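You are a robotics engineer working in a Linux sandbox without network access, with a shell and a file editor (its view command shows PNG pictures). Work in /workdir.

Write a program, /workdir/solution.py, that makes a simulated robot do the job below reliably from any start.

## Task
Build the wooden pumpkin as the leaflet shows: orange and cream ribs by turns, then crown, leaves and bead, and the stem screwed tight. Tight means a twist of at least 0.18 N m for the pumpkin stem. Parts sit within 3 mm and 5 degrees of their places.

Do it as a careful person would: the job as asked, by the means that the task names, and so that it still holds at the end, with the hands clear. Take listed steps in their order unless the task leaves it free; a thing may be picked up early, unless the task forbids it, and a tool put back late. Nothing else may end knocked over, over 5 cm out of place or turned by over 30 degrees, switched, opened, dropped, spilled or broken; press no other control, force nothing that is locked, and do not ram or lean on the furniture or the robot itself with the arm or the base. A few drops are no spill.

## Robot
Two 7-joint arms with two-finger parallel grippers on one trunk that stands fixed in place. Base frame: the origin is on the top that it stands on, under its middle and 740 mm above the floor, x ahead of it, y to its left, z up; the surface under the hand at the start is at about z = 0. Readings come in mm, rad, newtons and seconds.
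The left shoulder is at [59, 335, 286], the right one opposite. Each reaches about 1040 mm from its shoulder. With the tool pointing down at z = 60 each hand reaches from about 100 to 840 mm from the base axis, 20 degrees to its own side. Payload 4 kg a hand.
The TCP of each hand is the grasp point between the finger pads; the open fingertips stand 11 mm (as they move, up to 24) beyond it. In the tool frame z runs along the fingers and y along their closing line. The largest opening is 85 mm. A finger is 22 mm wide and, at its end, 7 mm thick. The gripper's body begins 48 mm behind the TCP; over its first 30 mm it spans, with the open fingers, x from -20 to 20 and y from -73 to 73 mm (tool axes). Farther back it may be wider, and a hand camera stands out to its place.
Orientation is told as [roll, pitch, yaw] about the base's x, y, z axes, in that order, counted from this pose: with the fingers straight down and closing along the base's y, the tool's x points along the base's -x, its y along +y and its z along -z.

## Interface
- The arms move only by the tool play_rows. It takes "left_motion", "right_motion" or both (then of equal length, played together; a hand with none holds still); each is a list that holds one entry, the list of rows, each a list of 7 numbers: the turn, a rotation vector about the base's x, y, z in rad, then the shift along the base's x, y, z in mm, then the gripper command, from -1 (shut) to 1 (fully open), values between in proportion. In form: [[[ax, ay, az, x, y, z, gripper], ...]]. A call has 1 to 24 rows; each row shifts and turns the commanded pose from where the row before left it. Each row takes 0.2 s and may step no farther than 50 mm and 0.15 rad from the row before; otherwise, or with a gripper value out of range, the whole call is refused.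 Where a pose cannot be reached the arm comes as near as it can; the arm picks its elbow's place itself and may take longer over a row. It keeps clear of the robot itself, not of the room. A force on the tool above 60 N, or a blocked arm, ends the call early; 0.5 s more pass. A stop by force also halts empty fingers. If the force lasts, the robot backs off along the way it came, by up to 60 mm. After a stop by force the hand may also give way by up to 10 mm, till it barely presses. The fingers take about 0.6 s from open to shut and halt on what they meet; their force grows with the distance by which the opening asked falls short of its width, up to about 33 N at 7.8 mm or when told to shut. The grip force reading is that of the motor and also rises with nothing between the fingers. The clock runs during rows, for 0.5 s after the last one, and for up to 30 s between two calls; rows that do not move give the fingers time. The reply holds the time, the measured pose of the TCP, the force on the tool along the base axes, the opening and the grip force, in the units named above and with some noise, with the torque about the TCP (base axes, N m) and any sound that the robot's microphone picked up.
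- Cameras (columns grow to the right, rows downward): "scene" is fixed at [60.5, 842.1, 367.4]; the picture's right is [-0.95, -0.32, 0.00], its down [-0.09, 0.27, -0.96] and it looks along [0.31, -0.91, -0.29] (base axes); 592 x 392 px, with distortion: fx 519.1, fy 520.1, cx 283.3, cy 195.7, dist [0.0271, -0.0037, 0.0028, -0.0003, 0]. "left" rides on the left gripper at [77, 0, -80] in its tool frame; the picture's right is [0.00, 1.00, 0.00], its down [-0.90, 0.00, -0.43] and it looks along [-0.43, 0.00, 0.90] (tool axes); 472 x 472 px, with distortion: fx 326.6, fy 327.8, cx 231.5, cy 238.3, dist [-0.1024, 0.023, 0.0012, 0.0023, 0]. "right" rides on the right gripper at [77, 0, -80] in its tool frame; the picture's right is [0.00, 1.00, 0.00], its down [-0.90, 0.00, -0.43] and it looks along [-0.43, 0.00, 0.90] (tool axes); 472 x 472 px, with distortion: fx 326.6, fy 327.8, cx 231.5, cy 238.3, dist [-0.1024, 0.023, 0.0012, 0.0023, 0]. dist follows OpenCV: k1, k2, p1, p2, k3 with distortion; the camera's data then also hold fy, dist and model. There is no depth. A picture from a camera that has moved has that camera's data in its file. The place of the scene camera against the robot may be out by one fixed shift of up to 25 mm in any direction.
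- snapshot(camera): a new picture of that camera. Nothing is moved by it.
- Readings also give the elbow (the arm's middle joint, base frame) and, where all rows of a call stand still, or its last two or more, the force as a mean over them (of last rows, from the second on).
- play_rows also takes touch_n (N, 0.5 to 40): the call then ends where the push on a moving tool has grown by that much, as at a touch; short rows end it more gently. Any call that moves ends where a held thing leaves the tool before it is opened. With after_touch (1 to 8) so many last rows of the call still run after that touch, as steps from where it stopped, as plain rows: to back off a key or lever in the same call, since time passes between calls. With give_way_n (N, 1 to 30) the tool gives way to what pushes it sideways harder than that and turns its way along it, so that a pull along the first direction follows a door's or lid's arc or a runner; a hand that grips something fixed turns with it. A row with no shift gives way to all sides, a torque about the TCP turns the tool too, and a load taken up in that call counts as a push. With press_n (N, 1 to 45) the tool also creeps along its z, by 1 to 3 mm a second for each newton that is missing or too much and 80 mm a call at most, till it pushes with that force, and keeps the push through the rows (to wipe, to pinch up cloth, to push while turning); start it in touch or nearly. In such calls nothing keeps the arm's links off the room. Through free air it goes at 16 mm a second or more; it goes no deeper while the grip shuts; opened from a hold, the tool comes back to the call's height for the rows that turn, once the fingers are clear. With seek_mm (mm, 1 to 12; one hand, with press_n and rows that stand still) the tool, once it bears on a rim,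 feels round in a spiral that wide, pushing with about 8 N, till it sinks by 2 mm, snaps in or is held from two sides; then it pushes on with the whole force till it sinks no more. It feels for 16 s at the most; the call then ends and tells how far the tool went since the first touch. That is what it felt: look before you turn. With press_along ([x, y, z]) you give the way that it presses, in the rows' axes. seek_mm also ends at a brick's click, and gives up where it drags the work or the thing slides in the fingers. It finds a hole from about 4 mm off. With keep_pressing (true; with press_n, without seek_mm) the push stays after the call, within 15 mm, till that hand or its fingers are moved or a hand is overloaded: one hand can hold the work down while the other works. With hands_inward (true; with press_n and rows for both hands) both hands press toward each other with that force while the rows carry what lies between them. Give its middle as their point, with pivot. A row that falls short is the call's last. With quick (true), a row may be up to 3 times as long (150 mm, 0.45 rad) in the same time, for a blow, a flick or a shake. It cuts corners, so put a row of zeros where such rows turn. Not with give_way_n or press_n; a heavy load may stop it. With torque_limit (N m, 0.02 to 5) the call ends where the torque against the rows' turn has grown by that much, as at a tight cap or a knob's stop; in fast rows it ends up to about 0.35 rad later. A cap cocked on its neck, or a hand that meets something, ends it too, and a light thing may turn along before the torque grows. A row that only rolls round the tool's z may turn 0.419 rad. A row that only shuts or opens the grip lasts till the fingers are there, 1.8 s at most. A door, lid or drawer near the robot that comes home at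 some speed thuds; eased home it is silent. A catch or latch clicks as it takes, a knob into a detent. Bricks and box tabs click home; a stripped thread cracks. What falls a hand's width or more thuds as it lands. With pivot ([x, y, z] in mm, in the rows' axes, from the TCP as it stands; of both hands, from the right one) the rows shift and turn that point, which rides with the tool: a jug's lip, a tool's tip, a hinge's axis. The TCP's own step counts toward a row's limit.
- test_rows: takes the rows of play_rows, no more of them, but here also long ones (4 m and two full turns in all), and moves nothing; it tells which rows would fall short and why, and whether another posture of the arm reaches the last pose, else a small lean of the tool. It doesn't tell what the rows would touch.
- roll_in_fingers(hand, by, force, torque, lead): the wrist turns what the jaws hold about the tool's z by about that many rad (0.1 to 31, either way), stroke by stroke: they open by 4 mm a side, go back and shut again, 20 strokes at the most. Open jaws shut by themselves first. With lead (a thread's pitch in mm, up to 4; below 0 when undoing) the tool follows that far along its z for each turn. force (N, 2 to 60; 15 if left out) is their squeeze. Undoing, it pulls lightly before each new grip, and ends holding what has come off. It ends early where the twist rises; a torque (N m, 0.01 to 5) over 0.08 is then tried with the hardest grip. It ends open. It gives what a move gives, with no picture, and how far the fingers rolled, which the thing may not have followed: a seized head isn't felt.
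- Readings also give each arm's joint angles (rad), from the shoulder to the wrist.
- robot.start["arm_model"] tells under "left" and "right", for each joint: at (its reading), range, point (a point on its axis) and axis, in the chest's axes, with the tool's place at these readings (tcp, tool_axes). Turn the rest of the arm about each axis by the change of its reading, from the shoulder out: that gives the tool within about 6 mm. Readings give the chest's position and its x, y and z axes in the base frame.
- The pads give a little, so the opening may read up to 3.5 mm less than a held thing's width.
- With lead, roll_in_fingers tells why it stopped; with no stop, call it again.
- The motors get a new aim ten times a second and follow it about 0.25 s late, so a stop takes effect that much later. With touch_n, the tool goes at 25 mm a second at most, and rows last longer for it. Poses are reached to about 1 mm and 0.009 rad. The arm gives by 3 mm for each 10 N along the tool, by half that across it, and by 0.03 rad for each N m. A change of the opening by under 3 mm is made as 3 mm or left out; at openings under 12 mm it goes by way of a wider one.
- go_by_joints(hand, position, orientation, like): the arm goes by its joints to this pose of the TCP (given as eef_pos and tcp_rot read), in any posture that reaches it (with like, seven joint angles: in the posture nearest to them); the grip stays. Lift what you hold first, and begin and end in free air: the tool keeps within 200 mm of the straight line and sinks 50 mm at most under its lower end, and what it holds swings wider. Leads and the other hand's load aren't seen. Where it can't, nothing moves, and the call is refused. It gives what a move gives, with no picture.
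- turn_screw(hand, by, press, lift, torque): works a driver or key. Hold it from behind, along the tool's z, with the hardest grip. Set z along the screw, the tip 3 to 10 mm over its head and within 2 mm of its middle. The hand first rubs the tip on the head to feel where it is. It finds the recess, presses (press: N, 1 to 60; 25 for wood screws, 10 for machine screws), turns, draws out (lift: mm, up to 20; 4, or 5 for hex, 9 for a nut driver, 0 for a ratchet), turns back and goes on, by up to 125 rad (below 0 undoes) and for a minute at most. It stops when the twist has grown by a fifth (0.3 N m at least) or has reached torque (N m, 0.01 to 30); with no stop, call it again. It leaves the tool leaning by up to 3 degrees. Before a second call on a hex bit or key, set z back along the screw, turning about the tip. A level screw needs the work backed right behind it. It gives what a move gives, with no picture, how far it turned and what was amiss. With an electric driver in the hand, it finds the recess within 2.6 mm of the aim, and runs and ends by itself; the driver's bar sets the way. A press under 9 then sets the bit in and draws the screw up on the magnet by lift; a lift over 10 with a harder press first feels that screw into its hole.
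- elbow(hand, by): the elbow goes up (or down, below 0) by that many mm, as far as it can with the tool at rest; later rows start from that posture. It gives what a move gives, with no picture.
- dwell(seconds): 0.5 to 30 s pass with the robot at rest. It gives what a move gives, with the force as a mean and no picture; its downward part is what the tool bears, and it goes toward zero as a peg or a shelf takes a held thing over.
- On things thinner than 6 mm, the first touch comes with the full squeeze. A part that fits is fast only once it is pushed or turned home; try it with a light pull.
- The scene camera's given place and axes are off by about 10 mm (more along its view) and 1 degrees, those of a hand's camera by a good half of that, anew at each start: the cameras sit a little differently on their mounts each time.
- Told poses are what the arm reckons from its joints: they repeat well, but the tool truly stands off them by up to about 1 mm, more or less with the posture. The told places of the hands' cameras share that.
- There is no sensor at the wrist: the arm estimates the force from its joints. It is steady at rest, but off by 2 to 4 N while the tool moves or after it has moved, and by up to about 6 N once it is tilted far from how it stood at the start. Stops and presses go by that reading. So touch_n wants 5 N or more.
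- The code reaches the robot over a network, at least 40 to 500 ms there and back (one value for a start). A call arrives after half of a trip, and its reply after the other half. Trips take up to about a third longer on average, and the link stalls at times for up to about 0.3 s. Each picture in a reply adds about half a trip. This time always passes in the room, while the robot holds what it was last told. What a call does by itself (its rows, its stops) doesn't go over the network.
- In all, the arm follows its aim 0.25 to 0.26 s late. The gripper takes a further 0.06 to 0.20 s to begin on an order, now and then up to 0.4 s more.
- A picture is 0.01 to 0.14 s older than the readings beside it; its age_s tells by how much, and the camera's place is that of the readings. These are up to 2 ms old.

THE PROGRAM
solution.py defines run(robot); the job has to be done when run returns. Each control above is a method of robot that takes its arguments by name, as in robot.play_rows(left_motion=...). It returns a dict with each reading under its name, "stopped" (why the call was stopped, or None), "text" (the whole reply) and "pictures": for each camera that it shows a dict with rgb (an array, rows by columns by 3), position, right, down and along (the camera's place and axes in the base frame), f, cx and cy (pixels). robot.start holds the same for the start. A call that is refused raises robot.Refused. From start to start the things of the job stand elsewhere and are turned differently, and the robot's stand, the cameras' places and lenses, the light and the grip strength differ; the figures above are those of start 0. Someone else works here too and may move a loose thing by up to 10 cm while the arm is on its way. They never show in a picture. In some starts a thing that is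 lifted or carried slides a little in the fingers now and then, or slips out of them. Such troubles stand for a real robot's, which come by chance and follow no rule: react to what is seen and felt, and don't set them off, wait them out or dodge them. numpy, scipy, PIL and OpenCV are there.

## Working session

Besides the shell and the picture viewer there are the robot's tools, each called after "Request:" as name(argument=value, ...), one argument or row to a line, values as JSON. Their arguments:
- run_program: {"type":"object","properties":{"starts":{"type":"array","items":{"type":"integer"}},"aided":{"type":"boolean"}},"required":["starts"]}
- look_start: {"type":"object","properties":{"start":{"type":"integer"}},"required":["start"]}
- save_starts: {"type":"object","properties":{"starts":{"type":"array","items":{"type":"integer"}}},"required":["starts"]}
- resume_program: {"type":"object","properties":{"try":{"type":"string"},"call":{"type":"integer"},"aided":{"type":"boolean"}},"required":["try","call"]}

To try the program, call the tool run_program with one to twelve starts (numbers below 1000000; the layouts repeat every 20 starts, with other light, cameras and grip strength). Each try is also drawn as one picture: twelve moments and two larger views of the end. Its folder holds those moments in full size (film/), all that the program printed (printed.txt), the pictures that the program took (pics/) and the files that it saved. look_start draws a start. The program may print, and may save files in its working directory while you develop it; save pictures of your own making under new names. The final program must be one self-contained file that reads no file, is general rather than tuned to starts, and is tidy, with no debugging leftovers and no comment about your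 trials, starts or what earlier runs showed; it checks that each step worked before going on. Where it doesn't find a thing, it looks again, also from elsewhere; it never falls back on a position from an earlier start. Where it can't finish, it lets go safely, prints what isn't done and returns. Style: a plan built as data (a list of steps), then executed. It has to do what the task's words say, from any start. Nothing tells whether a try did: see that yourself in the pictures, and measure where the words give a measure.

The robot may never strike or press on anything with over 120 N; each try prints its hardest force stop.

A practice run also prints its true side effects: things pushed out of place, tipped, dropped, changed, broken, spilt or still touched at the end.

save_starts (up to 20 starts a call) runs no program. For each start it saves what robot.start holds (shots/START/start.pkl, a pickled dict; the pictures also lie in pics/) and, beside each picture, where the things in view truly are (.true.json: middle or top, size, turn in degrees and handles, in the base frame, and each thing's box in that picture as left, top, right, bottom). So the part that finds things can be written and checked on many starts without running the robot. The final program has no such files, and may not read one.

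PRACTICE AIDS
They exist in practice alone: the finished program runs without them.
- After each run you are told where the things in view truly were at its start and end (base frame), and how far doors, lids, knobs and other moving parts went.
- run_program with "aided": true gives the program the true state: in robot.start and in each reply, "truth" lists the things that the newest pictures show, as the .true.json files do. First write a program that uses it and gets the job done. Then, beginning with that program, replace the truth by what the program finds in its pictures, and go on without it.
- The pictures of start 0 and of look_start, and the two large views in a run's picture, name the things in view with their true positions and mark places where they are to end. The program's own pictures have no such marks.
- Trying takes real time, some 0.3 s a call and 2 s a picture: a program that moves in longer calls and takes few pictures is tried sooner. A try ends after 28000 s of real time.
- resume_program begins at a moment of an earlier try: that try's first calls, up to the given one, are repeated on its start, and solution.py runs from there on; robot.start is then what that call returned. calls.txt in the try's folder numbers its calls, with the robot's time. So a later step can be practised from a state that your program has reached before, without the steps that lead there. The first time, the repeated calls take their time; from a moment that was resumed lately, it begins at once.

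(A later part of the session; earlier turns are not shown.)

```bash
cd /workdir && cat src/h_moving.py && cat dev/v5.py dev/v6.py && cat dev/data.py
```

```text
# ------------------------------------------------------------------ the shop, and moving about in it

class Shop:
    """The robot, the kit and what is known of where everything is."""

    def __init__(self, robot):
        self.robot = robot
        self.hands = [Hand(robot, side) for side in ("left", "right")]
        self.working = self.hands[0]
        things = [Thing("leaflet", LEAFLET, ["paper"]), Thing("base", BASE, ["walnut"], rod_grasps()),
                  Thing("crown", CROWN, ["walnut"], disc_grasps(66)), Thing("bead", BEAD, ["beech"], disc_grasps(28)),
                  Thing("large leaf", LARGE_LEAF, ["green"], leaf_grasps(LARGE_LEAF)),
                  Thing("small leaf", SMALL_LEAF, ["yellow"], leaf_grasps(SMALL_LEAF)),
                  Thing("stem", STEM, ["bark"], stem_grasps(), [STEM_LYING, np.eye(4)])]
        for colour, shown in (("orange", ["orange"]), ("cream", ["cream", "beech"])):
            things.append(rack := Thing(f"{colour} rack", RACK, shown))
            for number, seat in enumerate(RACK_SEATS, 1):
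                things.append(rib := Thing(f"{colour} rib {number}", RIB, [colour], rib_grasps(), RIB_LYING))
                rib.put(seat, rack)
        self.things = {thing.name: thing for thing in things}
        self.base = self.things["base"]
        self.room = Room([hand.arm for hand in self.hands], things)

    def other(self, hand):
        return self.hands[hand is self.hands[0]]

    def around(self, hand, without=(), posture=None):
        """What a hand must keep clear of. The other arm rests, unless it holds something or has a posture given."""
        other = self.other(hand)
        if posture is None:
            posture = other.posture if other.load and other.load not in without else other.rest
        there = joint_way(posture, other.posture) < 0.05
        (tool,), (links,) = other.arm.links(posture[None], other.elbow if there else None)
        shapes = self.room.placed(without) + self.room.unsure + [(hand_shape(round(other.width)), tool)]
        if other.load and other.load not in without:
            shapes.append((other.load.shape, tool @ other.load.place))
        return Around(shapes, links)


def choose_rests(shop):
    """Gives each arm a folded posture, as far to its own side as the wall allows.

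    An arm that stands by the wall must not lean back, as its elbow may then swing to any side.
    As it has to rest over the work, it gets a spare posture too.
    """
    for hand in shop.hands:
        outward, around = hand.outward, Around([], np.full((len(LINK_RADII), 3), 1e4))
        cramped = shop.room.distance(hand.arm.shoulder[None], [], 0)[0] < 260
        if cramped:
            hand.arm.low[1] = 0.06
        radius, height, enough = (340, 510, 20) if cramped else (270, 430, 35)
        poses = np.array([flat(*hand.arm.shoulder[:2], outward * radians(heading))
                          @ flat(radius, 0, outward * np.pi / 2, height) @ DOWN for heading in range(60, -66, -5)])
        postures = hand.arm.inverse(poses)[0]
        room = shop.room.clearance(hand.arm, postures, 85, around)
        hand.rest = postures[np.argmax(room > min(room.max() - 5, enough))]
        hand.spare_rest = postures[-1] if cramped else hand.rest


def carried_points(hand):
    """Points in the tool's frame that stand for the load, as it is and after sliding a little."""
    if hand.load is None:
        return np.array([[0, side * hand.width / 2, 42.0] for side in (-1, 0, 1)])
    points = carry(hand.load.place, hand.load.shape.points)
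    return np.vstack([points, points[::3] + [0, 0, 10]])


def go(shop, hand, goal):
    """Takes the hand by a clear way to a posture, with the other arm where it is; if need be, by way of its rest."""
    around, load = shop.around(hand, posture=shop.other(hand).posture), carried_points(hand)
    clearance = partial(shop.room.clearance, hand.arm, width=hand.width, around=around, load=load)
    for tries in range(5):
        if apart(hand.pose, hand.arm.forward(goal[None])[0][0]) < 5:
            return
        if tries > 1:
            hand.raise_elbow()
        routes = ([free_way(hand.arm, *leg, clearance, margin) for leg in zip(stops, stops[1:])]
                  for stops in ([hand.posture, goal], [hand.posture, hand.rest, goal]) for margin in (20, 11, 5))
        legs = next((legs for legs in routes if all(legs)), None)
        if legs is None or tries == 4:
            raise NoWay(f"the {hand.side} hand has no clear way")
        if stopped := hand.follow(sum(legs, [])):
            raise NoWay(stopped)


def rest(shop, hand):
    go(shop, hand, hand.rest)
    if hand.twisted:
        hand.swing_to(hand.aim)


def travel(shop, hand, pose):
    """Takes the hand to a pose. The other arm first gets out of the way, unless it holds something."""
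    other = shop.other(hand)
    if other.load is None:
        try:
            rest(shop, other)
        except NoWay:
            go(shop, hand, hand.rest)
            rest(shop, other)
        shop.working = hand
    if hand.twisted and hand.load is None:
        rest(shop, hand)
    go(shop, hand, hand.arm.inverse(pose[None])[0][0])


def room_along(shop, hand, corners, width, around, load=NO_POINTS):
    """The clearance of a hand that goes straight through these poses; below zero if it can't."""
    joints, slack = hand.arm.inverse(pose_line(corners, 15.0))
    if slack.min() < 0 or np.abs(np.diff(joints, axis=0)).max(initial=0) > 0.6:
        return -1.0
    return shop.room.clearance(hand.arm, joints, width, around, load).min()


def effort(hand, poses):
    """How awkward each of these poses is for the hand, infinite if it is out of reach; and the postures."""
    joints, slack = hand.arm.inverse(poses)
    stretch = norm(poses[:, :2, 3] - hand.arm.shoulder[:2], axis=1)
    lowest = carry(poses, [(102, 0, -85), (-57, 0, -86), (0, 0, -200)])[..., 2].min(1)
    cost = (4 * np.maximum(0.3 - slack, 0) + (np.maximum(stretch - 400, 0) / 200) ** 2
            + 12 * np.maximum(np.abs(joints[:, 0]) - 2.1, 0))
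    return np.where((slack > 0.02) & (lowest > 9), cost, np.inf), joints


# The ways to hold the tool for a picture: its heading and how it leans forward and aside, in degrees.
VIEW_ANGLES = np.array([*itertools.product(range(0, 360, 20), (-40, -20, 0, 20, 40), (-20, 0, 20))])
VIEW_TURNS = np.array([turn(z=heading) @ turn(aside, ahead) @ DOWN for heading, ahead, aside in radians(VIEW_ANGLES)])


def leaning(lean=(0, 0), unlike=()):
    """The wish for a view with the tool leaning about so, and from another side than in the given views."""
    def cost(cameras):
        likeness = [np.exp(-(norm(cameras[:, :3, :3] - view.told[:3, :3], axis=(1, 2)) / 1.2) ** 2) for view in unlike]
        return norm(VIEW_ANGLES[:, 1:] - lean, axis=1) / 15 + 2.5 * sum(likeness)
    return cost


def viewpoints(shop, hand, point, distance, wish, without):
    """The best clear poses from which a hand sees a point, each with its cost."""
    cameras, poses = VIEW_TURNS @ hand.camera, VIEW_TURNS.copy()
    eyes = point - distance * cameras[:, :3, :3] @ unit(np.array([0, -0.15, 1]))
    poses[:, :3, 3] = eyes - cameras[:, :3, 3]
    costs, joints = effort(hand, poses)
    costs += wish(cameras) + 0.5 * joint_way(joints, hand.posture) + (hand is not shop.working)
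    spots = point + np.array([(0, 0, 8), (25, 0, 8), (-25, 0, 8), (0, 25, 8), (0, -25, 8)])
    screens, around, found = shop.room.placed(without) + shop.room.fixed, shop.around(hand), []
    for k in np.argsort(costs)[:np.isfinite(costs).sum()]:
        if sum(cost < costs[k] for cost, *_ in found) >= 3:
            break
        if shop.room.clearance(hand.arm, joints[k:k + 1], hand.width, around, carried_points(hand))[0] > 15:
            hidden = np.any([shape.hides(place, spots, eyes[k], 2.0) for shape, place in screens], 0).mean()
            way = shop.room.clearance(hand.arm, joint_line(hand.posture, joints[k], 0.5), hand.width, around)
            found.append((costs[k] + 6 * hidden + max(-way.min(), 0) / 25, hand, poses[k]))
    return found


def look_at(shop, point, distance, wish=leaning(), hands=None, without=()):
    """Takes a picture of a point from a clear place, with a free hand; from a little farther off if it must be."""
    for farther in (1.0, 1.2):
        options = [option for hand in hands or [hand for hand in shop.hands if hand.load is None]
                   for option in viewpoints(shop, hand, point, farther * distance, wish, without)]
        for _, hand, pose in sorted(options, key=lambda option: option[0])[:3]:
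            with suppress(NoWay):
                travel(shop, hand, pose)
                return hand.look()
    raise NoWay("no hand can look there")
exec(open('/workdir/dev/data.py').read())
log=lambda *a:None
for run,ns in (('030_start248',(545,550,572,576,643,662,665,721)),('030_start240',(612,615,628,631,634,638)),('030_start243',(1182,)),('030_start255',(1098,1104))):
  for n in ns:
    shop,S=state_of(run,n); n=min(S,key=lambda k:abs(k-n))
    v=view_of(shop,S[n]); f=fit_on_bench(shop,shop.base,v)
    if not seen(f): print(run,n,'base not seen'); continue
    shop.base.put(f.pose); out=[]
    for rib in shop.room.on(shop.base):
        if rib.shape is RIB:
            fit=fit_pose([v],RIB,rib.pose,(1,1,3,.03,.03,.03),in_the_way(shop,rib)); off=inv(rib.pose)@fit.pose
            d=carry(off,RIB.middle)-RIB.middle
            out.append(f"{rib.name[0]}{rib.name[-1]} {fit.share:.2f}/{fit.count} z{d[2]:+.1f} {norm(d[:2]):.1f}")
    print(run[-3:],n,round(norm(v.pose[:3,3]-carry(f.pose,(0,0,100)))),' | '.join(out))
exec(open('/workdir/dev/data.py').read())
log=lambda *a:None
def strays2(shop,part,view,close):
    v=strays(shop,part,view,close); return v*(depth_within(shop.room.bench,view.ground())>0)
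def filled2(views, votes, points):
    return filled(views,votes,points)+points[...,2]/700
for run,name,n0,sets in (('030_start240','crown',606,[(612,628),(612,628,631),(612,628,631,634,638)]),('030_start243','bead',1176,[(1182,1185)]),('030_start255','bead',1092,[(1098,1101)]),('030_start248','orange rib 2',643,[(545,643),(545,643,662)])):
  shop,S=state_of(run,n0); part=shop.things[name]; last=part.pose; point=part.middle*(1,1,0); part.put(flat(*point[:2],0)@part.restings[0])
  for ns in sets:
    views=[view_of(shop,S[n]) for n in ns]
    t=time.time(); votes=[np.float32(strays2(shop,part,v,False)) for v in views]; cells=SPACE+point
    gap=np.minimum(cells[...,2],shop.room.distance(cells,shop.room.placed([part]),12)); t1=time.time()-t
    for nm,field in (('old',filled(views,votes,cells)),('new',filled2(views,votes,cells)-np.abs(gap)/700)):
        field=field*(depth_within(shop.room.bench,cells[:,:,:1])>0)
        score,poses=loose_poses(field,cells[0,0,0],part.shape)
        print(run[-3:],ns,nm,round(score,2),carry(poses[0],part.shape.middle),true_offset(shop,None,poses[0],part),round(t1,1),flush=True)
exec(open('/workdir/dev/off.py').read())
RUNS=[f'019_start{s}' for s in (101,104,105,106,109,110,111,112,114,116,118,119)]+['014_start0','014_start2','014_start3','014_start8','015_start7','018_start13','009_start15','011_start17']+[f'020_start{s}' for s in (121,124,126,128,129,130,131,133,137,139)]
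TRUTHS=pickle.load(open('/workdir/dev/truths.pkl','rb'))
class FakeRobot:
    Refused=KeyError; n=0; last={'time':0}; truth=[]
    def __init__(s,d): s.start=d
def survey_of(run):
    S=load(run); d=dict(S[0]['read']); d['pictures']={s['cam']:s['pic'] for s in S[:3]}
    shop=Shop(FakeRobot(d))
    P=truth_poses(TRUTHS[int(run.split('start')[1])%20])
    return shop,[view_of(shop,s) for s in S[3:13]],P
def view_of(shop,s):
    h=shop.hands[s['cam']=='right']; h.load,l=None,h.load; h.note({**s['read'],'stopped':None}); h.load=l; shop.robot.truth=s['truth']; return View(s['pic'],h)
_spy=open('/workdir/dev/spy.py').read(); exec(_spy[_spy.index('TRUE_NAMES ='):]); log=print; checkpoint=lambda *a:None
def state_of(run,n=None):
    """shop as at the last checkpoint <= n, and shots by call number"""
    S=load(run); ST=pickle.load(open(f'/workdir/runs/{run}/states.pkl','rb')); k=max(k for k in ST if n is None or k<=n); st=ST[k]
    d=dict(S[0]['read']); d['pictures']={s['cam']:s['pic'] for s in S[:3]}; shop=Shop(FakeRobot(d)); A=lambda a: None if a is None else np.array(a)
    C=[c for c in pickle.load(open(f'/workdir/runs/{run}/calls.pkl','rb')) if c[0]<=k]
    by={**shop.things, **{h.side: h for h in shop.hands}, None: None}
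    for h in shop.hands: h.note({**C[-1][3]})
    for nm,(p,s) in st['things'].items(): shop.things[nm].put(A(p),by[s])
    for h,t in zip(shop.hands,st['tints']):
        a,h.opening,m,h.calibrated,r,c,l,g=st['hands'][h.side]; h.grasp=g and Grasp(A(g[0]),*g[1:]); h.aim,h.mounting,h.rest,h.camera,h.load,h.tint=A(a),A(m),A(r),A(c),by[l],A(t)
    for nm,v in st['seats'].items(): shop.things[nm].seat=v and Spot(A(v[0]),by[v[1]])
    shop.room.bench=A(st['bench']); shop.room.wall=A(st['wall']); shop.working=by[st['working']]; choose_rests(shop)
    return shop,{s['n']:s for s in S}
```

```bash
cd /workdir && cat src/d_finding.py && sed -n 1,85p src/f_grasps.py && grep -n "class Room" -A75 src/e_arm.py
```

```text
# ------------------------------------------------------------------ finding things by colour, as seen from above

# Colours against that of the bench top (see shades), each with how far it strays.
COLOURS = {
    "bench": ((0.0, 0.0, -0.15), (0.035, 0.04, 0.45)),
    "paper": ((0.13, 0.04, 0.4), (0.06, 0.07, 0.3)),
    "walnut": ((0.3, -0.1, -0.42), (0.08, 0.1, 0.4)),
    "bark": ((0.3, -0.11, -0.75), (0.1, 0.1, 0.35)),
    "beech": ((0.23, -0.16, 0.0), (0.07, 0.08, 0.45)),
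    "cream": ((0.17, -0.08, 0.05), (0.05, 0.07, 0.45)),
    "orange": ((0.72, -0.52, -0.6), (0.2, 0.22, 0.5)),
    "yellow": ((0.3, -0.6, 0.0), (0.1, 0.2, 0.4)),
    "green": ((-0.04, -0.16, -0.35), (0.04, 0.05, 0.3)),
}
CELL = 4.0
GRID = np.stack(np.meshgrid(np.arange(-500, 1000, CELL), np.arange(-1000, 1000, CELL), [0.0]), -1)[:, :, 0]


def shades(view):
    """For each pixel the logarithms of red over green, of blue over green, and of green."""
    red, green, blue = np.log(view.blurred() + 4).transpose(2, 0, 1)
    return np.dstack([red - green, blue - green, green])


def bench_tint(views):
    """The shade of the bench top in one camera's pictures: what prevails in front of the robot."""
    points, samples = GRID[norm(GRID - (300, 0, 0), axis=-1) < 250], []
    for view in views:
        pixels = view.pixels(points)
        samples.append(view.sample(shades(view), pixels[None])[0][view.shows(pixels)])
    samples = np.vstack(samples)
    tint = np.median(samples, 0)
    for _ in range(4):
        tint = np.median(samples[norm((samples - tint)[:, :2], axis=1) < 0.08], 0)
    return tint


def likeness(view, colours):
    """For each pixel, from 0 to 1, how well it matches one of these colours."""
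    shade = shades(view) - view.hand.tint
    return np.max([0 * shade[..., 0], *(np.exp(-(((shade - middle) / spread) ** 2).sum(-1) ** 2 / 16)
                                        for middle, spread in map(COLOURS.get, colours))], 0)


def covered(view, known):
    """Which pixels show one of these shapes, or nearly."""
    mask = np.zeros(view.rgb.shape[:2], np.uint8)
    for shape, pose in known:
        for solid in shape.solids:
            rings = np.int32(view.pixels(carry(pose @ solid.frame, solid.rings())))
            sides = np.stack([rings[:-1], rings[1:], np.roll(rings[1:], 1, 1), np.roll(rings[:-1], 1, 1)], 2)
            for face in (rings[0], rings[-1], *sides.reshape(-1, 4, 2)):
                if face.min() > -1000:
                    cv2.fillPoly(mask, [face], 1)
    return cv2.dilate(mask, np.ones((3, 3))) > 0


def colour_votes(view, colours, known):
    """For each pixel a vote (1: one of these colours, -1: the bench top) and its weight, nil where a known thing is."""
    vote = likeness(view, colours) - likeness(view, ["bench"])
    return np.float32(np.dstack([vote, 0.3 + 0.7 * np.abs(vote)]) * ~covered(view, [*known, view.fingers])[..., None])


def from_above(views, votes, height):
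    """What the votes come to over each cell of the grid at this height, and their weight. Near pictures count more."""
    points, total = GRID + (0, 0, height), np.zeros((2, *GRID.shape[:2]), np.float32)
    for view, image in zip(views, votes):
        pixels = view.pixels(points)
        nearness = view.shows(pixels) * (500 / norm(points - view.pose[:3, 3], axis=-1)) ** 2
        total += nearness * view.sample(image, pixels).transpose(2, 0, 1)
    return total[0] / (total[1] + 0.1), total[1]


def bench_outline(views):
    """The corners of the bench top, anticlockwise."""
    bare = from_above(views, [colour_votes(view, [], []) for view in views], 0)[0] < -0.3
    bare = cv2.morphologyEx(np.uint8(bare), cv2.MORPH_OPEN, np.ones((7, 7)))
    return anticlockwise(cv2.boxPoints(cv2.minAreaRect(np.float32(GRID[bare > 0, :2]))))


def sides_of(corners):
    """For each side of a convex outline its outward normal and its distance from the origin."""
    outward = unit(np.roll(corners, -1, 0) - corners)[:, ::-1] * [1, -1]
    return np.column_stack([outward, np.zeros(len(corners)), (corners * outward).sum(1)])


def depth_within(corners, points):
    sides = sides_of(corners)
    return (sides[:, 3] - points @ sides[:, :3].T).min(-1)


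def rough_pose(layer, shape, resting, allowed):
    """A score up to 1 and the pose at which a shape is most of its colours and has most bench round it."""
    points = carry(resting, shape.points)
    reach, top = norm(points[:, :2], axis=1).max(), points[:, 2].max()
    gap = 2 + 0.06 * top
    half = int((reach + 3 * gap + 8) / CELL) + 1
    cells = CELL * np.stack(np.meshgrid(*[np.arange(-half, half + 1)] * 2, [0]), -1)[:, :, 0]
    heights = np.arange(min(10, top / 2), min(top, 140), 40)
    distances = np.array([shape.distance(resting, cells + (0, 0, z)) for z in heights])
    ring = np.abs(distances.min(0) - 2 * gap - 4) < gap + 4
    if shape is LEAFLET:  # it hides the bench beside and behind it
        ring &= cells[..., 0] < 0
    stencils, best = np.float32([-1.0 * ring / ring.sum(), *((distances < 0) / (distances < 0).sum())]), (-1.0, None)
    images = [np.minimum(layer(0), allowed), *(np.where(allowed > 0, layer(z), -1) for z in heights)]
    for yaw in range(0, 360, 360 if shape in ROUND else 10):
        matrix = cv2.getRotationMatrix2D((half, half), -yaw, 1)
        around, *layers = (cv2.filter2D(image, -1, cv2.warpAffine(stencil, matrix, stencil.shape))
                           for image, stencil in zip(images, stencils))
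        score = np.sqrt(np.maximum(around, 0) * np.maximum(sum(layers), 0)) * allowed
        if score.max() > best[0]:
            best = score.max(), flat(*GRID.reshape(-1, 3)[score.argmax(), :2], radians(yaw)) @ resting
    return best


def snug_pose(views, votes, shape, pose, known):
    """Shifts and turns a pose till the shape's outline parts its colours from the bench. Gives a score and the pose."""
    size = norm(shape.high - shape.middle)
    for reach in size * np.array([0.3, 0.15, 0.15, 0.07, 0.03]):
        poses, scores = nearby_poses(pose, shape.middle, reach, (shape not in ROUND) * 1.5 * reach / size, 3), 0.0
        for view, image in zip(views, votes):
            point, normal, rim = visible_edges(view, shape, pose, known)
            if (~rim).sum() > 10:
                scale = view.focal[0] / norm(carry(pose, shape.middle) - view.pose[:3, 3])
                blur, every = max(1.5, 0.3 * reach * scale), 1 + len(point) // 150
                image = cv2.GaussianBlur(image[..., 0], (0, 0), blur)
                steps = steps_across(view, image, poses, point[~rim][::every], blur * normal[~rim][::every])
                scores = scores - steps.sum(1) * every * scale
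        pose = poses[np.argmax(scores)] if np.any(scores) else pose
    return np.max(scores), pose


def likely_pose(views, shape, colours, restings, known, allowed):
    """Where a thing most likely rests on the bench, by its colours. Gives a score up to 1 and the pose."""
    votes = [colour_votes(view, colours, known) for view in views]
    layer = lru_cache(lambda height: from_above(views, votes, height)[0])
    rough = [rough_pose(layer, shape, resting, allowed) for resting in restings]
    yaws = [0] if shape in (*ROUND, LEAFLET) else [0, np.pi]
    poses = [pivoted(pose, shape.middle, yaw) for _, pose in rough for yaw in yaws]
    snug = [snug_pose(views, votes, shape, pose, known) for pose in poses]
    return max(score for score, _ in rough), max(snug, key=lambda scored: scored[0])[1]


# ------------------------------------------------------------------ ways to hold each part

# A grasp: the tool's pose in the part's frame, the opening before and the width in the grip, a cost,
# and whether a part that is held like this can be fitted to the pumpkin.
Grasp = namedtuple("Grasp", "pose opening width cost fits")
DOWN = np.diag([-1.0, 1.0, -1.0, 1.0])
LEANS = (0, 10, -10, 20, -20, 30, -30, 40, -40)

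# Points on the middle of a rib's band, each with the band's slope there in degrees and its width.
RIB_STATIONS = [(50, 28.5, 8, 25), (63.2, 37.3, 35, 21), (75.7, 48.9, 51, 21), (84.4, 64.6, 70, 21),
                (88.2, 85.5, 90, 21), (84.8, 105.5, 109, 21), (76, 121.4, 129, 21.5), (53, 132, 180, 22),
                (25.1, 123.7, 0, 21)]

# How a rib and the stem lie on the bench.
RIB_LYING = [shift(z=3) @ turn(x=side * np.pi / 2) @ shift(-68, 0, -80) for side in (1, -1)]
STEM_LYING = shift(z=13) @ turn(y=radians(94)) @ shift(z=-22.5)


def edge_grasp(pose, x, y, heading, width, lean, flip, cost=0.0, fits=True):
    """Takes a thing that lies at this pose by its edges, around the point x, y, fingertips just off the top."""
    lean = radians(lean)
    corner = shift(x, y, 1.0) @ turn(z=heading) @ shift(x=-np.clip(12 * lean, -2, 2)) @ turn(y=lean)
    tool = corner @ shift(x=-np.clip(40 * lean, -8.5, 8.5)) @ DOWN @ shift(z=-fingertip(width)) @ flip
    return Grasp(inv(pose) @ tool, min(85, width + 20), width, cost + (lean / 0.3) ** 2, fits)


def face_grasp(x, z, lean, flip, depth, cost, fits):
    """Takes a rib by its faces, leaning in its plane, with the fingertips so deep past the point x, z."""
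    tool = shift(x, 0, z) @ turn(y=radians(lean)) @ DOWN @ shift(z=depth - fingertip(6)) @ flip
    return Grasp(tool, 20, 6, cost, fits)


@lru_cache(maxsize=None)
def rib_grasps():
    """By the faces at the top of the arch; or, to pass it on, anywhere along the band by its faces or its edges.

    Not by the edges at its two ends, where a finger would ride up the bevel of a tab.
    """
    grasps = [face_grasp(68, 126, lean, flip, 12.3, (lean / 20) ** 2 + 1.5 * (flip is FLIPS[0]), True)
              for lean in (0, 10, -10, 20, -20, 30, 40) for flip in FLIPS]
    for x, z, slope, width in RIB_STATIONS:
        on_arch = slope > 120
        for lean, flip in itertools.product(range(0, 360, 20), FLIPS):
            grasp = face_grasp(x, z, lean, flip, 5, 1 + 3 * on_arch, False)
            if min(hand_shape(20).distance(grasp.pose @ shift(z=-back), RIB.points).min() for back in (0, 40, 80)) > 6:
                grasps.append(grasp)
        for pose in RIB_LYING * int(x > RIB_TABS[:, 0].max()):
            along = pose[:3, :3] @ [np.cos(radians(slope)), 0, np.sin(radians(slope))]
            point, heading = carry(pose, (x, 0, z))[:2], np.arctan2(along[1], along[0])
            grasps += [edge_grasp(pose, *point, heading, width, lean, flip, 1 + 3 * on_arch, False)
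                       for lean in LEANS for flip in FLIPS]
    return grasps


def disc_grasps(width):
    return [edge_grasp(np.eye(4), 0, 0, radians(heading), width, lean, FLIPS[0])
            for heading in range(0, 360, 12) for lean in (*LEANS, 50, -50)]


def leaf_grasps(shape):
    """Across the eye, where the rod can't tip it; or, only to move it, across the blade or end to end."""
    outline = shape.solids[0].outline
    widest = outline[outline[:, 1].argmax()]
    holds = [(-2, 0, 26, 0.0, True), (widest[0] - 2, 0, 2 * widest[1], 0.0, False)]
    holds += [(shape.middle[0], np.pi / 2, np.ptp(outline[:, 0]), 2.0, False)] * int(np.ptp(outline[:, 0]) < 70)
    return [edge_grasp(np.eye(4), x, 0, heading, width, lean, flip, cost + 1.5 * fits * (flip is FLIPS[0]), fits)
            for x, heading, width, cost, fits in holds for lean in LEANS for flip in FLIPS]


def stem_grasps():
    """Along its axis, to screw it on; or from the side, leaning far enough to stand it up."""
    grasps = [Grasp(flat(0, 0, radians(heading), 24) @ DOWN @ shift(z=-fingertip(23)), 44, 23, 0.0, True)
              for heading in range(30, 360, 60)]
    for lean, flip in itertools.product((*LEANS, 45, 50, 55, 60), FLIPS):
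        cost = abs(lean) / 15 - (lean / 17) ** 2
        grasps.append(edge_grasp(STEM_LYING, 10 - 0.17 * lean, 0, 0, 26, lean, flip, cost, False))
    return grasps


def rod_grasps():
    """By the smooth part of the rod."""
    return [Grasp(flat(0, 0, radians(heading), 155) @ turn(y=radians(lean)) @ DOWN @ shift(z=-8),
                  32, 8, (lean / 20) ** 2, False) for heading in range(0, 360, 30) for lean in (0, 20, -20)]
89:class Room:
90-    """What the arms must keep clear of."""
91-
92-    def __init__(self, arms, things):
93-        self.things = things
94-        self.fixed = [(TRUNK, np.eye(4))] + [(Shape(Solid(circle(49, 16), [0, arm.shoulder[2] + 50])),
95-                                              shift(*arm.shoulder[:2])) for arm in arms]
96-        self.bench, self.wall, self.unsure = None, None, []
97-
98-    def on(self, support):
99-        return [thing for thing in self.things if thing.support is support]
100-
101-    def placed(self, without=()):
102-        """Shapes and poses of the things that stand at a known place."""
103-        return [(thing.shape, thing.pose) for thing in self.things if thing.pose is not None
104-                and thing not in without and (thing.support is None or thing.support in self.things)]
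105-
106-    def whole(self, thing):
107-        """The shape of a thing together with all that sits on it."""
108-        if not self.on(thing):
109-            return thing.shape
110-        return Shape(*thing.shape.solids,
111-                     *(solid.moved(part.place) for part in self.on(thing) for solid in part.shape.solids))
112-
113-    def distance(self, points, obstacles, within):
114-        """Distance of points from the obstacles and the wall."""
115-        result = np.full(points.shape[:-1], 1e3) if self.wall is None else self.wall[3] - points @ self.wall[:3]
116-        low, high = points.reshape(-1, 3).min(0), points.reshape(-1, 3).max(0)
117-        for shape, pose in obstacles:
118-            middle = carry(pose, shape.middle)
119-            if norm(middle - np.clip(middle, low, high)) < norm(shape.high - shape.middle) + within:
120-                result = np.minimum(result, shape.distance(pose, points, within))
121-        return result
122-
123-    def clearance(self, arm, joints, width, around, load=NO_POINTS):
124-        """The room round arm, hand and the load's points in each of these postures; big parts must leave more."""
125-        poses, links = arm.links(joints)
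126-        hand = hand_shape(round(width)).points
127-        spare = np.append(np.interp(-hand[:, 2], [0, 45, 110], [0, 3, 8]), np.zeros(len(load)))
128-        points = carry(poses, np.vstack([hand, load]))
129-        elbow, wrist = links[:, 7] - arm.shoulder, links[:, 13] - arm.shoulder
130-        stray = np.minimum(0.62 * norm(elbow[:, :2], axis=1), 0.75 * norm(np.cross(elbow, unit(wrist)), axis=1))
131-        rooms = [points[..., 2] + 8 - 2 * spare,
132-                 self.distance(points, around.shapes, 40) - spare,
133-                 self.distance(points, self.fixed, 40) - 6,
134-                 norm(points[:, ::5, None] - links[:, None, :6], axis=-1) - LINK_RADII[0] - 5,
135-                 np.minimum(self.distance(links, around.shapes, 100), links[..., 2]) - LINK_RADII - 12,
136-                 self.distance(links[:, 3:], self.fixed, 100) - LINK_RADII[3:] - 10,
137-                 self.distance(links[:, 7], [], 0) - stray - LINK_RADII[7],
138-                 norm(points[:, ::5, None] - around.links, axis=-1) - LINK_RADII - 22,
139-                 norm(links[:, :, None] - around.links, axis=-1) - LINK_RADII - LINK_RADII[:, None] - 25]
140-        return np.min([room.reshape(len(joints), -1).min(1) for room in rooms], 0)
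141-
142-
143-def joint_way(start, end):
144-    """How far it is between postures, each joint counting by how much it swings the hand."""
145-    return norm((end - start) * [1.5, 1.5, 1, 1.2, 1, 1, 0.4], axis=-1)
146-
147-
148-def joint_line(start, end, step=0.06):
149-    return np.linspace(start, end, 2 + int(joint_way(start, end) / step))
150-
151-
152-def pose_line(corners, step=12.0):
153-    """Poses along straight lines through these corner poses."""
154-    poses = [corners[0]]
155-    for start, end in zip(corners, corners[1:]):
156-        rotation, way = turn_between(start, end), end[:3, 3] - start[:3, 3]
157-        count = 1 + int(max(norm(way) / step, norm(rotation) / 0.08))
158-        for part in np.arange(1, count + 1) / count:
159-            pose = turn(*(part * rotation)) @ start
160-            pose[:3, 3] = start[:3, 3] + part * way
161-            poses.append(pose)
162-    return np.array(poses)
163-
164-
```

```bash
cd /workdir && cat src/j_handling.py && cat dev/spy.py dev/drop.py dev/some.py
```

```text
# ------------------------------------------------------------------ choosing how to bring a part to its place

class Spot:
    """A place for a part: on the bench (support None), on a thing, or in the air for the taker's move."""

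    def __init__(self, place, support=None, cost=0.0, taker=None):
        self.place, self.support, self.cost, self.taker = place, support, cost, taker

    @property
    def pose(self):
        return self.place if self.support is None else self.support.pose @ self.place


Move = namedtuple("Move", "hand grasp goal cost")
STAND_OFF = shift(z=-85)


def way_out(thing, pose, support, tool):
    """The tool's poses as it draws a part from its place out into free air."""
    if thing.shape is RIB and pose[2, 2] > 0.96:
        return [tool, shift(z=14) @ tool, shift(*pose[:3, :3] @ [20, 0, 44]) @ tool]
    if support is None:
        return [tool, *(shift(z=12) @ tool @ shift(z=-back) for back in (0, 40, 95)[:2 + (thing.shape is RIB)])]
    return [tool, shift(z=max(ROD_TOP - pose[2, 3], 0) + 30) @ tool]


def room_at(shop, hand, thing, grasp, spot):
    """The clearance for taking a part from this spot, or for leaving it there."""
    around, load = shop.around(hand, family(shop, thing)), carry(inv(grasp.pose), thing.shape.points)
    on_rod = spot.support is shop.base and thing.shape is not RIB
    tool = shift(z=12 * on_rod) @ spot.pose @ grasp.pose
    if spot.taker:
        return room_to_hand_over(shop, hand, thing, tool, load, spot)
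    room = room_along(shop, hand, [tool, tool @ STAND_OFF], grasp.opening, around)
    if room > 0:
        way = way_out(thing, spot.pose, spot.support, tool)
        room = min(room, room_along(shop, hand, way, grasp.width, around),
                   room_along(shop, hand, way[2:] or way[1:], grasp.width, around, load))
    return room


def room_for_taking(shop, hand, thing, grasp, start):
    """The same for taking it; each grasp that has missed it where it lies asks for more."""
    if start is None:
        return 7
    return room_at(shop, hand, thing, grasp, start) - 4 * thing.misses * (start.place is thing.pose)


def room_to_hand_over(shop, giver, thing, tool, load, spot):
    taker, grasp = spot.taker.hand, spot.taker.grasp
    other_tool, postures = spot.pose @ grasp.pose, giver.arm.inverse(np.array([tool, tool @ STAND_OFF]))[0]
    around = shop.around(taker, [thing], postures[0])
    room = room_along(shop, taker, [other_tool, other_tool @ STAND_OFF], grasp.opening, around)
    if room > 0:
        around = shop.around(giver, [thing], taker.arm.inverse(other_tool[None])[0][0])
        room = min(room, room_along(shop, giver, [tool, tool @ STAND_OFF], 42, around),
                   room_along(shop, giver, [tool], 42, shop.around(giver, [thing]), load))
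    return room


def choose_move(shop, thing, start, goals, holds, onward=bool):
    """The easiest move from a spot (None: the part is in the hand) to any goal from which onward finds a way."""
    options, places = [], np.array([goal.pose for goal in goals]).reshape(-1, 1, 4, 4)
    for hand, grasps in holds:
        grasps = [grasp for grasp in grasps if grasp.fits or not any(goal.support is shop.base for goal in goals)]
        tools = np.array([grasp.pose for grasp in grasps]).reshape(-1, 4, 4)
        costs = np.array([grasp.cost + 0.7 * (hand is not shop.working) for grasp in grasps])
        joints = hand.posture[None]
        if start and grasps:
            efforts, joints = effort(hand, start.pose @ tools)
            costs += efforts + 0.3 * effort(hand, start.pose @ tools @ STAND_OFF)[0]
        usable = np.nonzero(np.isfinite(costs))[0]
        if len(usable) and goals:
            efforts, there = effort(hand, (places @ tools[usable]).reshape(-1, 4, 4))
            total = (efforts.reshape(len(goals), -1) + costs[usable] + np.array([[goal.cost] for goal in goals])
                     + 0.2 * joint_way(there.reshape(len(goals), -1, 7), joints[usable] if start else joints))
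            options += [(total[k, n], hand, grasps[usable[n]], goals[k]) for k, n in np.argwhere(np.isfinite(total))]
    room_to_take, checks, best = {}, 0, None
    for cost, hand, grasp, goal in sorted(options, key=lambda option: option[0]):
        if best and cost >= best.cost - 0.3 or checks > (60 if best else 600):
            break
        if (hand, id(grasp)) not in room_to_take:
            room_to_take[hand, id(grasp)] = room_for_taking(shop, hand, thing, grasp, start)
        room = room_to_take[hand, id(grasp)]
        if room > 1 and (not best or cost + max(7 - room, 0) < best.cost) and onward(goal):
            room, checks = min(room, room_at(shop, hand, thing, grasp, goal)), checks + 1
            if room > 1 and (not best or cost + max(7 - room, 0) < best.cost):
                best = Move(hand, grasp, goal, cost + max(7 - room, 0))
    return best


def crowding(shop, thing, points):
    """How bad each of these points on the bench is for a part: near other things, or far from the robot's front."""
    obstacles = shop.room.placed(family(shop, thing)) + shop.room.fixed
    room = shop.room.distance(points, obstacles, 200) - norm(thing.shape.high - thing.shape.middle)
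    return np.maximum(130 - room, 0) / 30 + norm(points[:, :2] - (380, 0), axis=1) / 200, room


def free_stops(shop, thing, restings):
    """Spots on the bench with room around them."""
    points = np.array([(x, y, 5.0) for x in range(-100, 700, 50) for y in range(-600, 601, 50)])
    points = points[depth_within(shop.room.bench, points) > 110]
    costs, room = crowding(shop, thing, points)
    return [Spot(flat(*points[k, :2], radians(yaw)) @ resting, cost=costs[k])
            for k in np.argsort(costs)[:25] if room[k] > 25 for yaw in range(0, 360, 30) for resting in restings]


def meetings(thing, taker):
    """Spots in the air in front of the robot, for passing a rib to the hand that makes this move."""
    slants = [*itertools.product((-50, -35, 35, 50), (0, -25, 25)), (0, -60), (0, -40), (0, 40), (0, 60)]
    poses = np.array([flat(x, y, radians(yaw), 330) @ turn(x=radians(tilt)) @ turn(y=radians(lean))
                      for x, y in ((380, 0), (380, 130), (380, -130), (280, 0)) for yaw in range(0, 360, 30)
                      for tilt, lean in slants]) @ shift(*-thing.shape.middle)
    tools = poses @ taker.grasp.pose
    costs = effort(taker.hand, tools)[0] + effort(taker.hand, tools @ STAND_OFF)[0]
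    return [Spot(pose, cost=cost, taker=taker) for pose, cost in zip(poses, costs) if np.isfinite(cost)]


def holds_of(shop, thing, start):
    """For each hand, the grasps it may use at a spot: a little higher on a small part that lies on something.

    Those that have missed the part before cost more.
    """
    if start is None:
        return [(thing.support, [thing.support.grasp._replace(pose=inv(thing.place))])]
    perched = thing.shape is not RIB and carry(start.pose, thing.shape.points)[:, 2].min() > 6
    lift = shift(*3 * perched * start.pose[2, :3])
    costs = [grasp.cost + 3 * sum(norm(grasp.pose[:3, 3] - at) < 15 for at in thing.missed) for grasp in thing.grasps]
    grasps = [grasp._replace(pose=lift @ grasp.pose, cost=cost) for grasp, cost in zip(thing.grasps, costs)]
    return [(hand, grasps) for hand in shop.hands]


def last_moves(shop, thing, goals):
    """For each hand that has one, the best way to fit a part, if it could hold it as it liked."""
    return list(filter(None, (choose_move(shop, thing, None, goals, [(hand, thing.grasps)]) for hand in shop.hands)))


def hand_over(shop, rib, start, endings):
    """The best move that passes a rib, held lower down, to the other hand for one of these last moves."""
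    holds = [(giver, [grasp for grasp in grasps if not grasp.fits]) for giver, grasps in holds_of(shop, rib, start)]
    moves = [choose_move(shop, rib, start, meetings(rib, ending), [(giver, grasps)])
             for giver, grasps in holds for ending in endings if ending.hand is not giver]
    return min(filter(None, moves), key=lambda move: move.cost, default=None)


def next_move(shop, thing, goals):
    """The next move toward a part's goals, or None: straight there if it can be, else by the other hand or by stops."""
    here = None if thing.support in shop.hands else Spot(thing.place, thing.support)
    if move := choose_move(shop, thing, here, goals, holds_of(shop, thing, here)):
        return move
    endings, stops = last_moves(shop, thing, goals), free_stops(shop, thing, thing.restings)

    @lru_cache(maxsize=None)
    def first_move(start, stops_left):
        holds = holds_of(shop, thing, start)
        if stops_left:
            return choose_move(shop, thing, start, stops, holds, lambda stop: first_move(stop, stops_left - 1))
        if thing.shape is RIB:
            return hand_over(shop, thing, start, endings)
        return choose_move(shop, thing, start, goals, holds)

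    return (first_move(here, 0) or first_move(here, 1) or first_move(here, 2)) if endings else None


# A way to get a part out of a corner. The kind is "grasp", "press" (shut fingertips on it) or "push" (behind it).
Drag = namedtuple("Drag", "kind grasp way cost")


def open_ways(shop, thing):
    """The straight ways along the bench on which a part meets nothing."""
    points, obstacles = carry(thing.pose, thing.shape.points), shop.room.placed([thing]) + shop.room.fixed
    ways = np.array([(*way, 0) for length in (35, 70, 105) for way in circle(length, 24)])
    swept = points + ways[:, None, None] * np.linspace(0.2, 1, 9)[:, None, None]
    room = shop.room.distance(swept, obstacles, 20).min((1, 2))
    needed = min(shop.room.distance(points, obstacles, 20).min() - 1, room.max() - 1, 3)
    return ways[(room > needed) & (depth_within(shop.room.bench, swept[:, -1]).min(1) > 15)]


def some_drag(thing, way, cost, chance):
    """A hold, picked by chance, with which a part can be moved this way. Only what lies flat follows a press well."""
    kind, points = chance.choice(["grasp", "press", "push", "push"]), carry(thing.pose, thing.shape.points)
    if kind == "grasp":
        grasp = thing.grasps[chance.integers(len(thing.grasps))]
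        return Drag(kind, grasp, way, cost + 0.3 * grasp.cost)
    spots = thing.shape.middle + (thing.shape.points - thing.shape.middle) * max(chance.uniform(-0.7, 0.7), 0)
    if thing.shape is RIB:
        spots = [(x, 0, z) for x, z, *_ in RIB_STATIONS]
    spot, lean = carry(thing.pose, chance.choice(spots)), chance.normal(size=2) * (0.3, 0.45)
    line = spot + np.outer(np.arange(0, 90, 0.5), (0, 0, 1) if kind == "press" else -unit(way))
    tip = line[np.argmax(thing.shape.distance(thing.pose, line) > (0 if kind == "press" else chance.uniform(10, 18)))]
    lever = (spot - points.mean(0)) * (1, 1, 0)
    if kind == "press":
        cost += norm(lever) / 30 + norm(lean) + 5 * (points[:, 2].max() > 16)
    else:
        cost += 1 + norm(tip - spot) / 30 + norm(np.cross(lever, unit(way))) / (60 if lever @ way > 0 else 25)
        tip[2] = max(tip[2] - chance.uniform(0, 8), 2.5)
    tool = turn(z=chance.uniform(0, 2 * np.pi)) @ turn(*lean) @ DOWN
    fingers = carry(tool, finger_shape(0).edges.point)
    tool[:3, 3] = tip - fingers[fingers[:, 2] < fingers[:, 2].min() + 1].mean(0)
    return Drag(kind, Grasp(inv(thing.pose) @ tool, 0, 0, 0, False), way, cost + 2 * norm(lean))


def choose_drag(shop, thing):
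    """The hand and the drag by which a part is best brought into the open. No two calls choose quite alike."""
    ways, chance, options, found = open_ways(shop, thing), np.random.default_rng(), [], []
    if len(ways):
        costs = 1.5 * crowding(shop, thing, thing.middle + ways)[0] + chance.uniform(0, 1, len(ways))
        drags = [some_drag(thing, ways[k], costs[k], chance) for k in chance.integers(len(ways), size=12000)]
        tools = thing.pose @ np.array([drag.grasp.pose for drag in drags])
        options = [(drag.cost + cost, hand, drag, tool) for hand in shop.hands
                   for cost, drag, tool in zip(effort(hand, tools)[0], drags, tools) if np.isfinite(cost)]
    for cost, hand, drag, tool in sorted(options, key=lambda option: option[0]):
        end, around, room = shift(*drag.way) @ tool, shop.around(hand, [thing]), 12
        legs = [([tool], around), ([tool, tool @ STAND_OFF], shop.around(hand) if drag.kind == "push" else around),
                ([tool, end, end @ STAND_OFF], around)]
        if all((room := min(room, room_along(shop, hand, leg, drag.grasp.opening, near))) > 1 for leg, near in legs):
            found.append((cost - room / 4, hand, drag))
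        if len(found) == 12:
            break
    if not found:
        raise NoWay(f"no hand can get at the {thing.name}")
    return min(found, key=lambda option: option[0])[1:]


# ---- dev only
import pickle, time
np.set_printoptions(precision=2, suppress=True, linewidth=200)
class Spy:
    def __init__(s, robot):
        s._r = robot; s.start = robot.start; s.Refused = robot.Refused; s.shots = []; s.calls = []; s.states = {}; s.where = {}; s.n = 0; s.truth = robot.start.get('truth'); s.last = robot.start
        s.shots += [dict(cam=c, pic=p, truth=s.truth, n=0, read={k: v for k, v in robot.start.items() if k != 'pictures'}) for c, p in robot.start.get('pictures', {}).items()]
    def __getattr__(s, name):
        def call(**k):
            r = getattr(s._r, name)(**k); s.n += 1
            if name == 'snapshot':
                s.truth = r.get('truth') or []; s.watch()
                s.shots.append(dict(cam=k['camera'], pic=r['pictures'][k['camera']], truth=s.truth, n=s.n, read={k: v for k, v in s.last.items() if k not in ('pictures', 'arm_model')}))
            elif name != 'test_rows':
                s.last = r; s.calls.append((s.n, name, k, {a: b for a, b in r.items() if a not in ('pictures', 'text')}))
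                if r.get('stopped') and 'as much as was asked' not in r['stopped']: log(f'   [{s.n}] {name} STOPPED:', r['stopped'][:300])
                if 'sound' in r['text'] or 'heard' in r['text']: log(f'   [{s.n}] SOUND', [l for l in r['text'].split('\n') if 'sound' in l or 'heard' in l])
            return r
        return call
    def watch(s):
        for t in s.truth:
            if 'rib' not in t['name']:
                old = s.where.get(t['name']); c = np.array([*t['centre'], t['yaw']]); s.where[t['name']] = (s.n, c)
                if old and max(old[1][2], c[2]) < (100 if 'base' in t['name'] else 30) and (norm(old[1][:2] - c[:2]) > 4 or 'base' in t['name'] and abs(old[1][3] - c[3]) > 2): log('   MOVED', t['name'], old, s.n, c)
    def save(s):
        pickle.dump(s.calls, open('calls.pkl', 'wb'))
        pickle.dump(s.shots, open('shots.pkl', 'wb'))

def dev_state(shop):
    L = lambda a: None if a is None else np.asarray(a).tolist()
    return dict(things={n: (L(t.place), None if t.support is None else getattr(t.support, 'name', None) or t.support.side) for n, t in shop.things.items()},
                seats={n: t.seat and (L(t.seat.place), t.seat.support.name) for n, t in shop.things.items()}, bench=L(shop.room.bench), tints=[L(h.tint) for h in shop.hands],
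                hands={h.side: (L(h.aim), h.opening, L(h.mounting), h.calibrated, L(h.rest), L(h.camera), h.load and h.load.name, h.grasp and [L(h.grasp.pose), *h.grasp[1:]]) for h in shop.hands},
                wall=L(shop.room.wall), working=shop.working.side, start={k: shop.robot.start[k] for k in ('arm_model', 'chest position')},
                extra={k: L(v) for k, v in vars(shop).items() if k in ('top',)})
def checkpoint(shop, name=''):
    shop.robot.states[shop.robot.n] = dev_state(shop); pickle.dump(shop.robot.states, open('states.pkl', 'wb'))
    log('checkpoint', shop.robot.n, name, 't', shop.robot.last.get('time'))
def log(*a):
    with open('log.txt', 'a') as f: print(*a, file=f)
def resumed_shop(robot, n, st):
    robot.n = n; r = robot.start = dict(robot.start); r.update(st['start']); r.update(robot._r.dwell(seconds=0.5)); robot.n += 1; r.update(st['start'])
    r['pictures'] = {s: dict(rgb=np.zeros((4, 4, 3)), right=[1, 0, 0], down=[0, 1, 0], along=[0, 0, 1], position=[0, 0, 0], f=1, cx=0, cy=0) for s in ('left', 'right')}
    shop = Shop(robot); A = lambda a: None if a is None else np.array(a)
    by = {**shop.things, **{h.side: h for h in shop.hands}, None: None}
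    for n, (p, s) in st['things'].items(): shop.things[n].put(A(p), by[s])
    for h in shop.hands:
        a, h.opening, m, h.calibrated, r, c, l, g = st['hands'][h.side]; h.grasp = g and Grasp(A(g[0]), *g[1:]); h.aim, h.mounting, h.rest, h.camera, h.load = A(a), A(m), A(r), A(c), by[l]
    for n, v in st['seats'].items(): shop.things[n].seat = v and Spot(A(v[0]), by[v[1]])
    for h, t in zip(shop.hands, st['tints']): h.tint = A(t)
    shop.room.bench = A(st['bench']); shop.room.wall = A(st['wall']); shop.working = by[st['working']]
    choose_rests(shop)
    return shop

TRUE_NAMES = {'crown': 'crown disc', 'bead': 'wooden bead', 'stem': 'pumpkin stem', 'base': 'pumpkin base'}
def true_offset(shop, hand, pose, thing=None):
    thing = thing or hand.load
    if thing.shape is RACK: pose, thing = pose @ RACK_SEATS[2], shop.room.on(thing)[0] if shop.room.on(thing) else thing
    middle = carry(pose, thing.shape.middle)
    tr = min([t for t in shop.robot.truth or [] if t['name'] == TRUE_NAMES.get(thing.name, thing.name.rstrip(' 12345'))], key=lambda t: norm(t['centre'] - middle), default=None)
    if tr is None: return 'TRUE ?'
    R = np.eye(3) if hand is None else hand.pose[:3, :3].T
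    return f"TRUE {R @ (tr['centre'] - middle)} tilt {tr['tilt']} (mine {np.degrees(np.arccos(min(1, pose[2, 2]))):.1f}) yaw {tr['yaw']} (mine {np.degrees(yaw_of(pose)):.1f})"


def FORCE(hand): return np.array(hand.robot.last.get(hand.side + '_wrist_force', 0))
def run(robot):
    robot = Spy(robot)
    try:
        if globals().get("SURVEY_ONLY"): PLAN.clear()
        if "STATE" in globals():
            shop = resumed_shop(robot, STATE_N, STATE); globals()['survey'] = lambda shop: None
        else: shop = Shop(robot)
        build(shop); robot.save()
        if shop.room.wall is not None: stand_clear(shop)
    finally:
        robot.save()


# ---- dev only: drops parts on purpose, short plan
_follow, _dropped = Hand.follow, {}
_rng = np.random.default_rng()
def follow(self, way):
    thing = self.load
    if thing and _dropped.get(thing.name, 0) < DROP_TIMES.get(thing.name, 1) and self.robot.may_drop:
        line = np.vstack([joint_line(a, b, 0.05) for a, b in zip(way, way[1:])])
        if len(line) > 8:
            k = int(_rng.integers(1, len(line) - 4)); _dropped[thing.name] = _dropped.get(thing.name, 0) + 1
            keep = lambda l: [l[0], *l[1:-1:4], l[-1]]
            _follow(self, keep(line[:k + 1]))
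            log("NOTE DROP", thing.name, thing.middle, "call", self.robot.n)
            self.opening = self.width + 14; _follow(self, keep(line[k:k + 5])); self.grip(0)
            return None
    return _follow(self, way)
Hand.follow = follow
Spy.may_drop = True
DROP_TIMES = {}

DROP_TIMES = {f"{c} rib {n}": int(_rng.random() < 0.4) for c in ("orange", "cream") for n in range(1, 6)}
```

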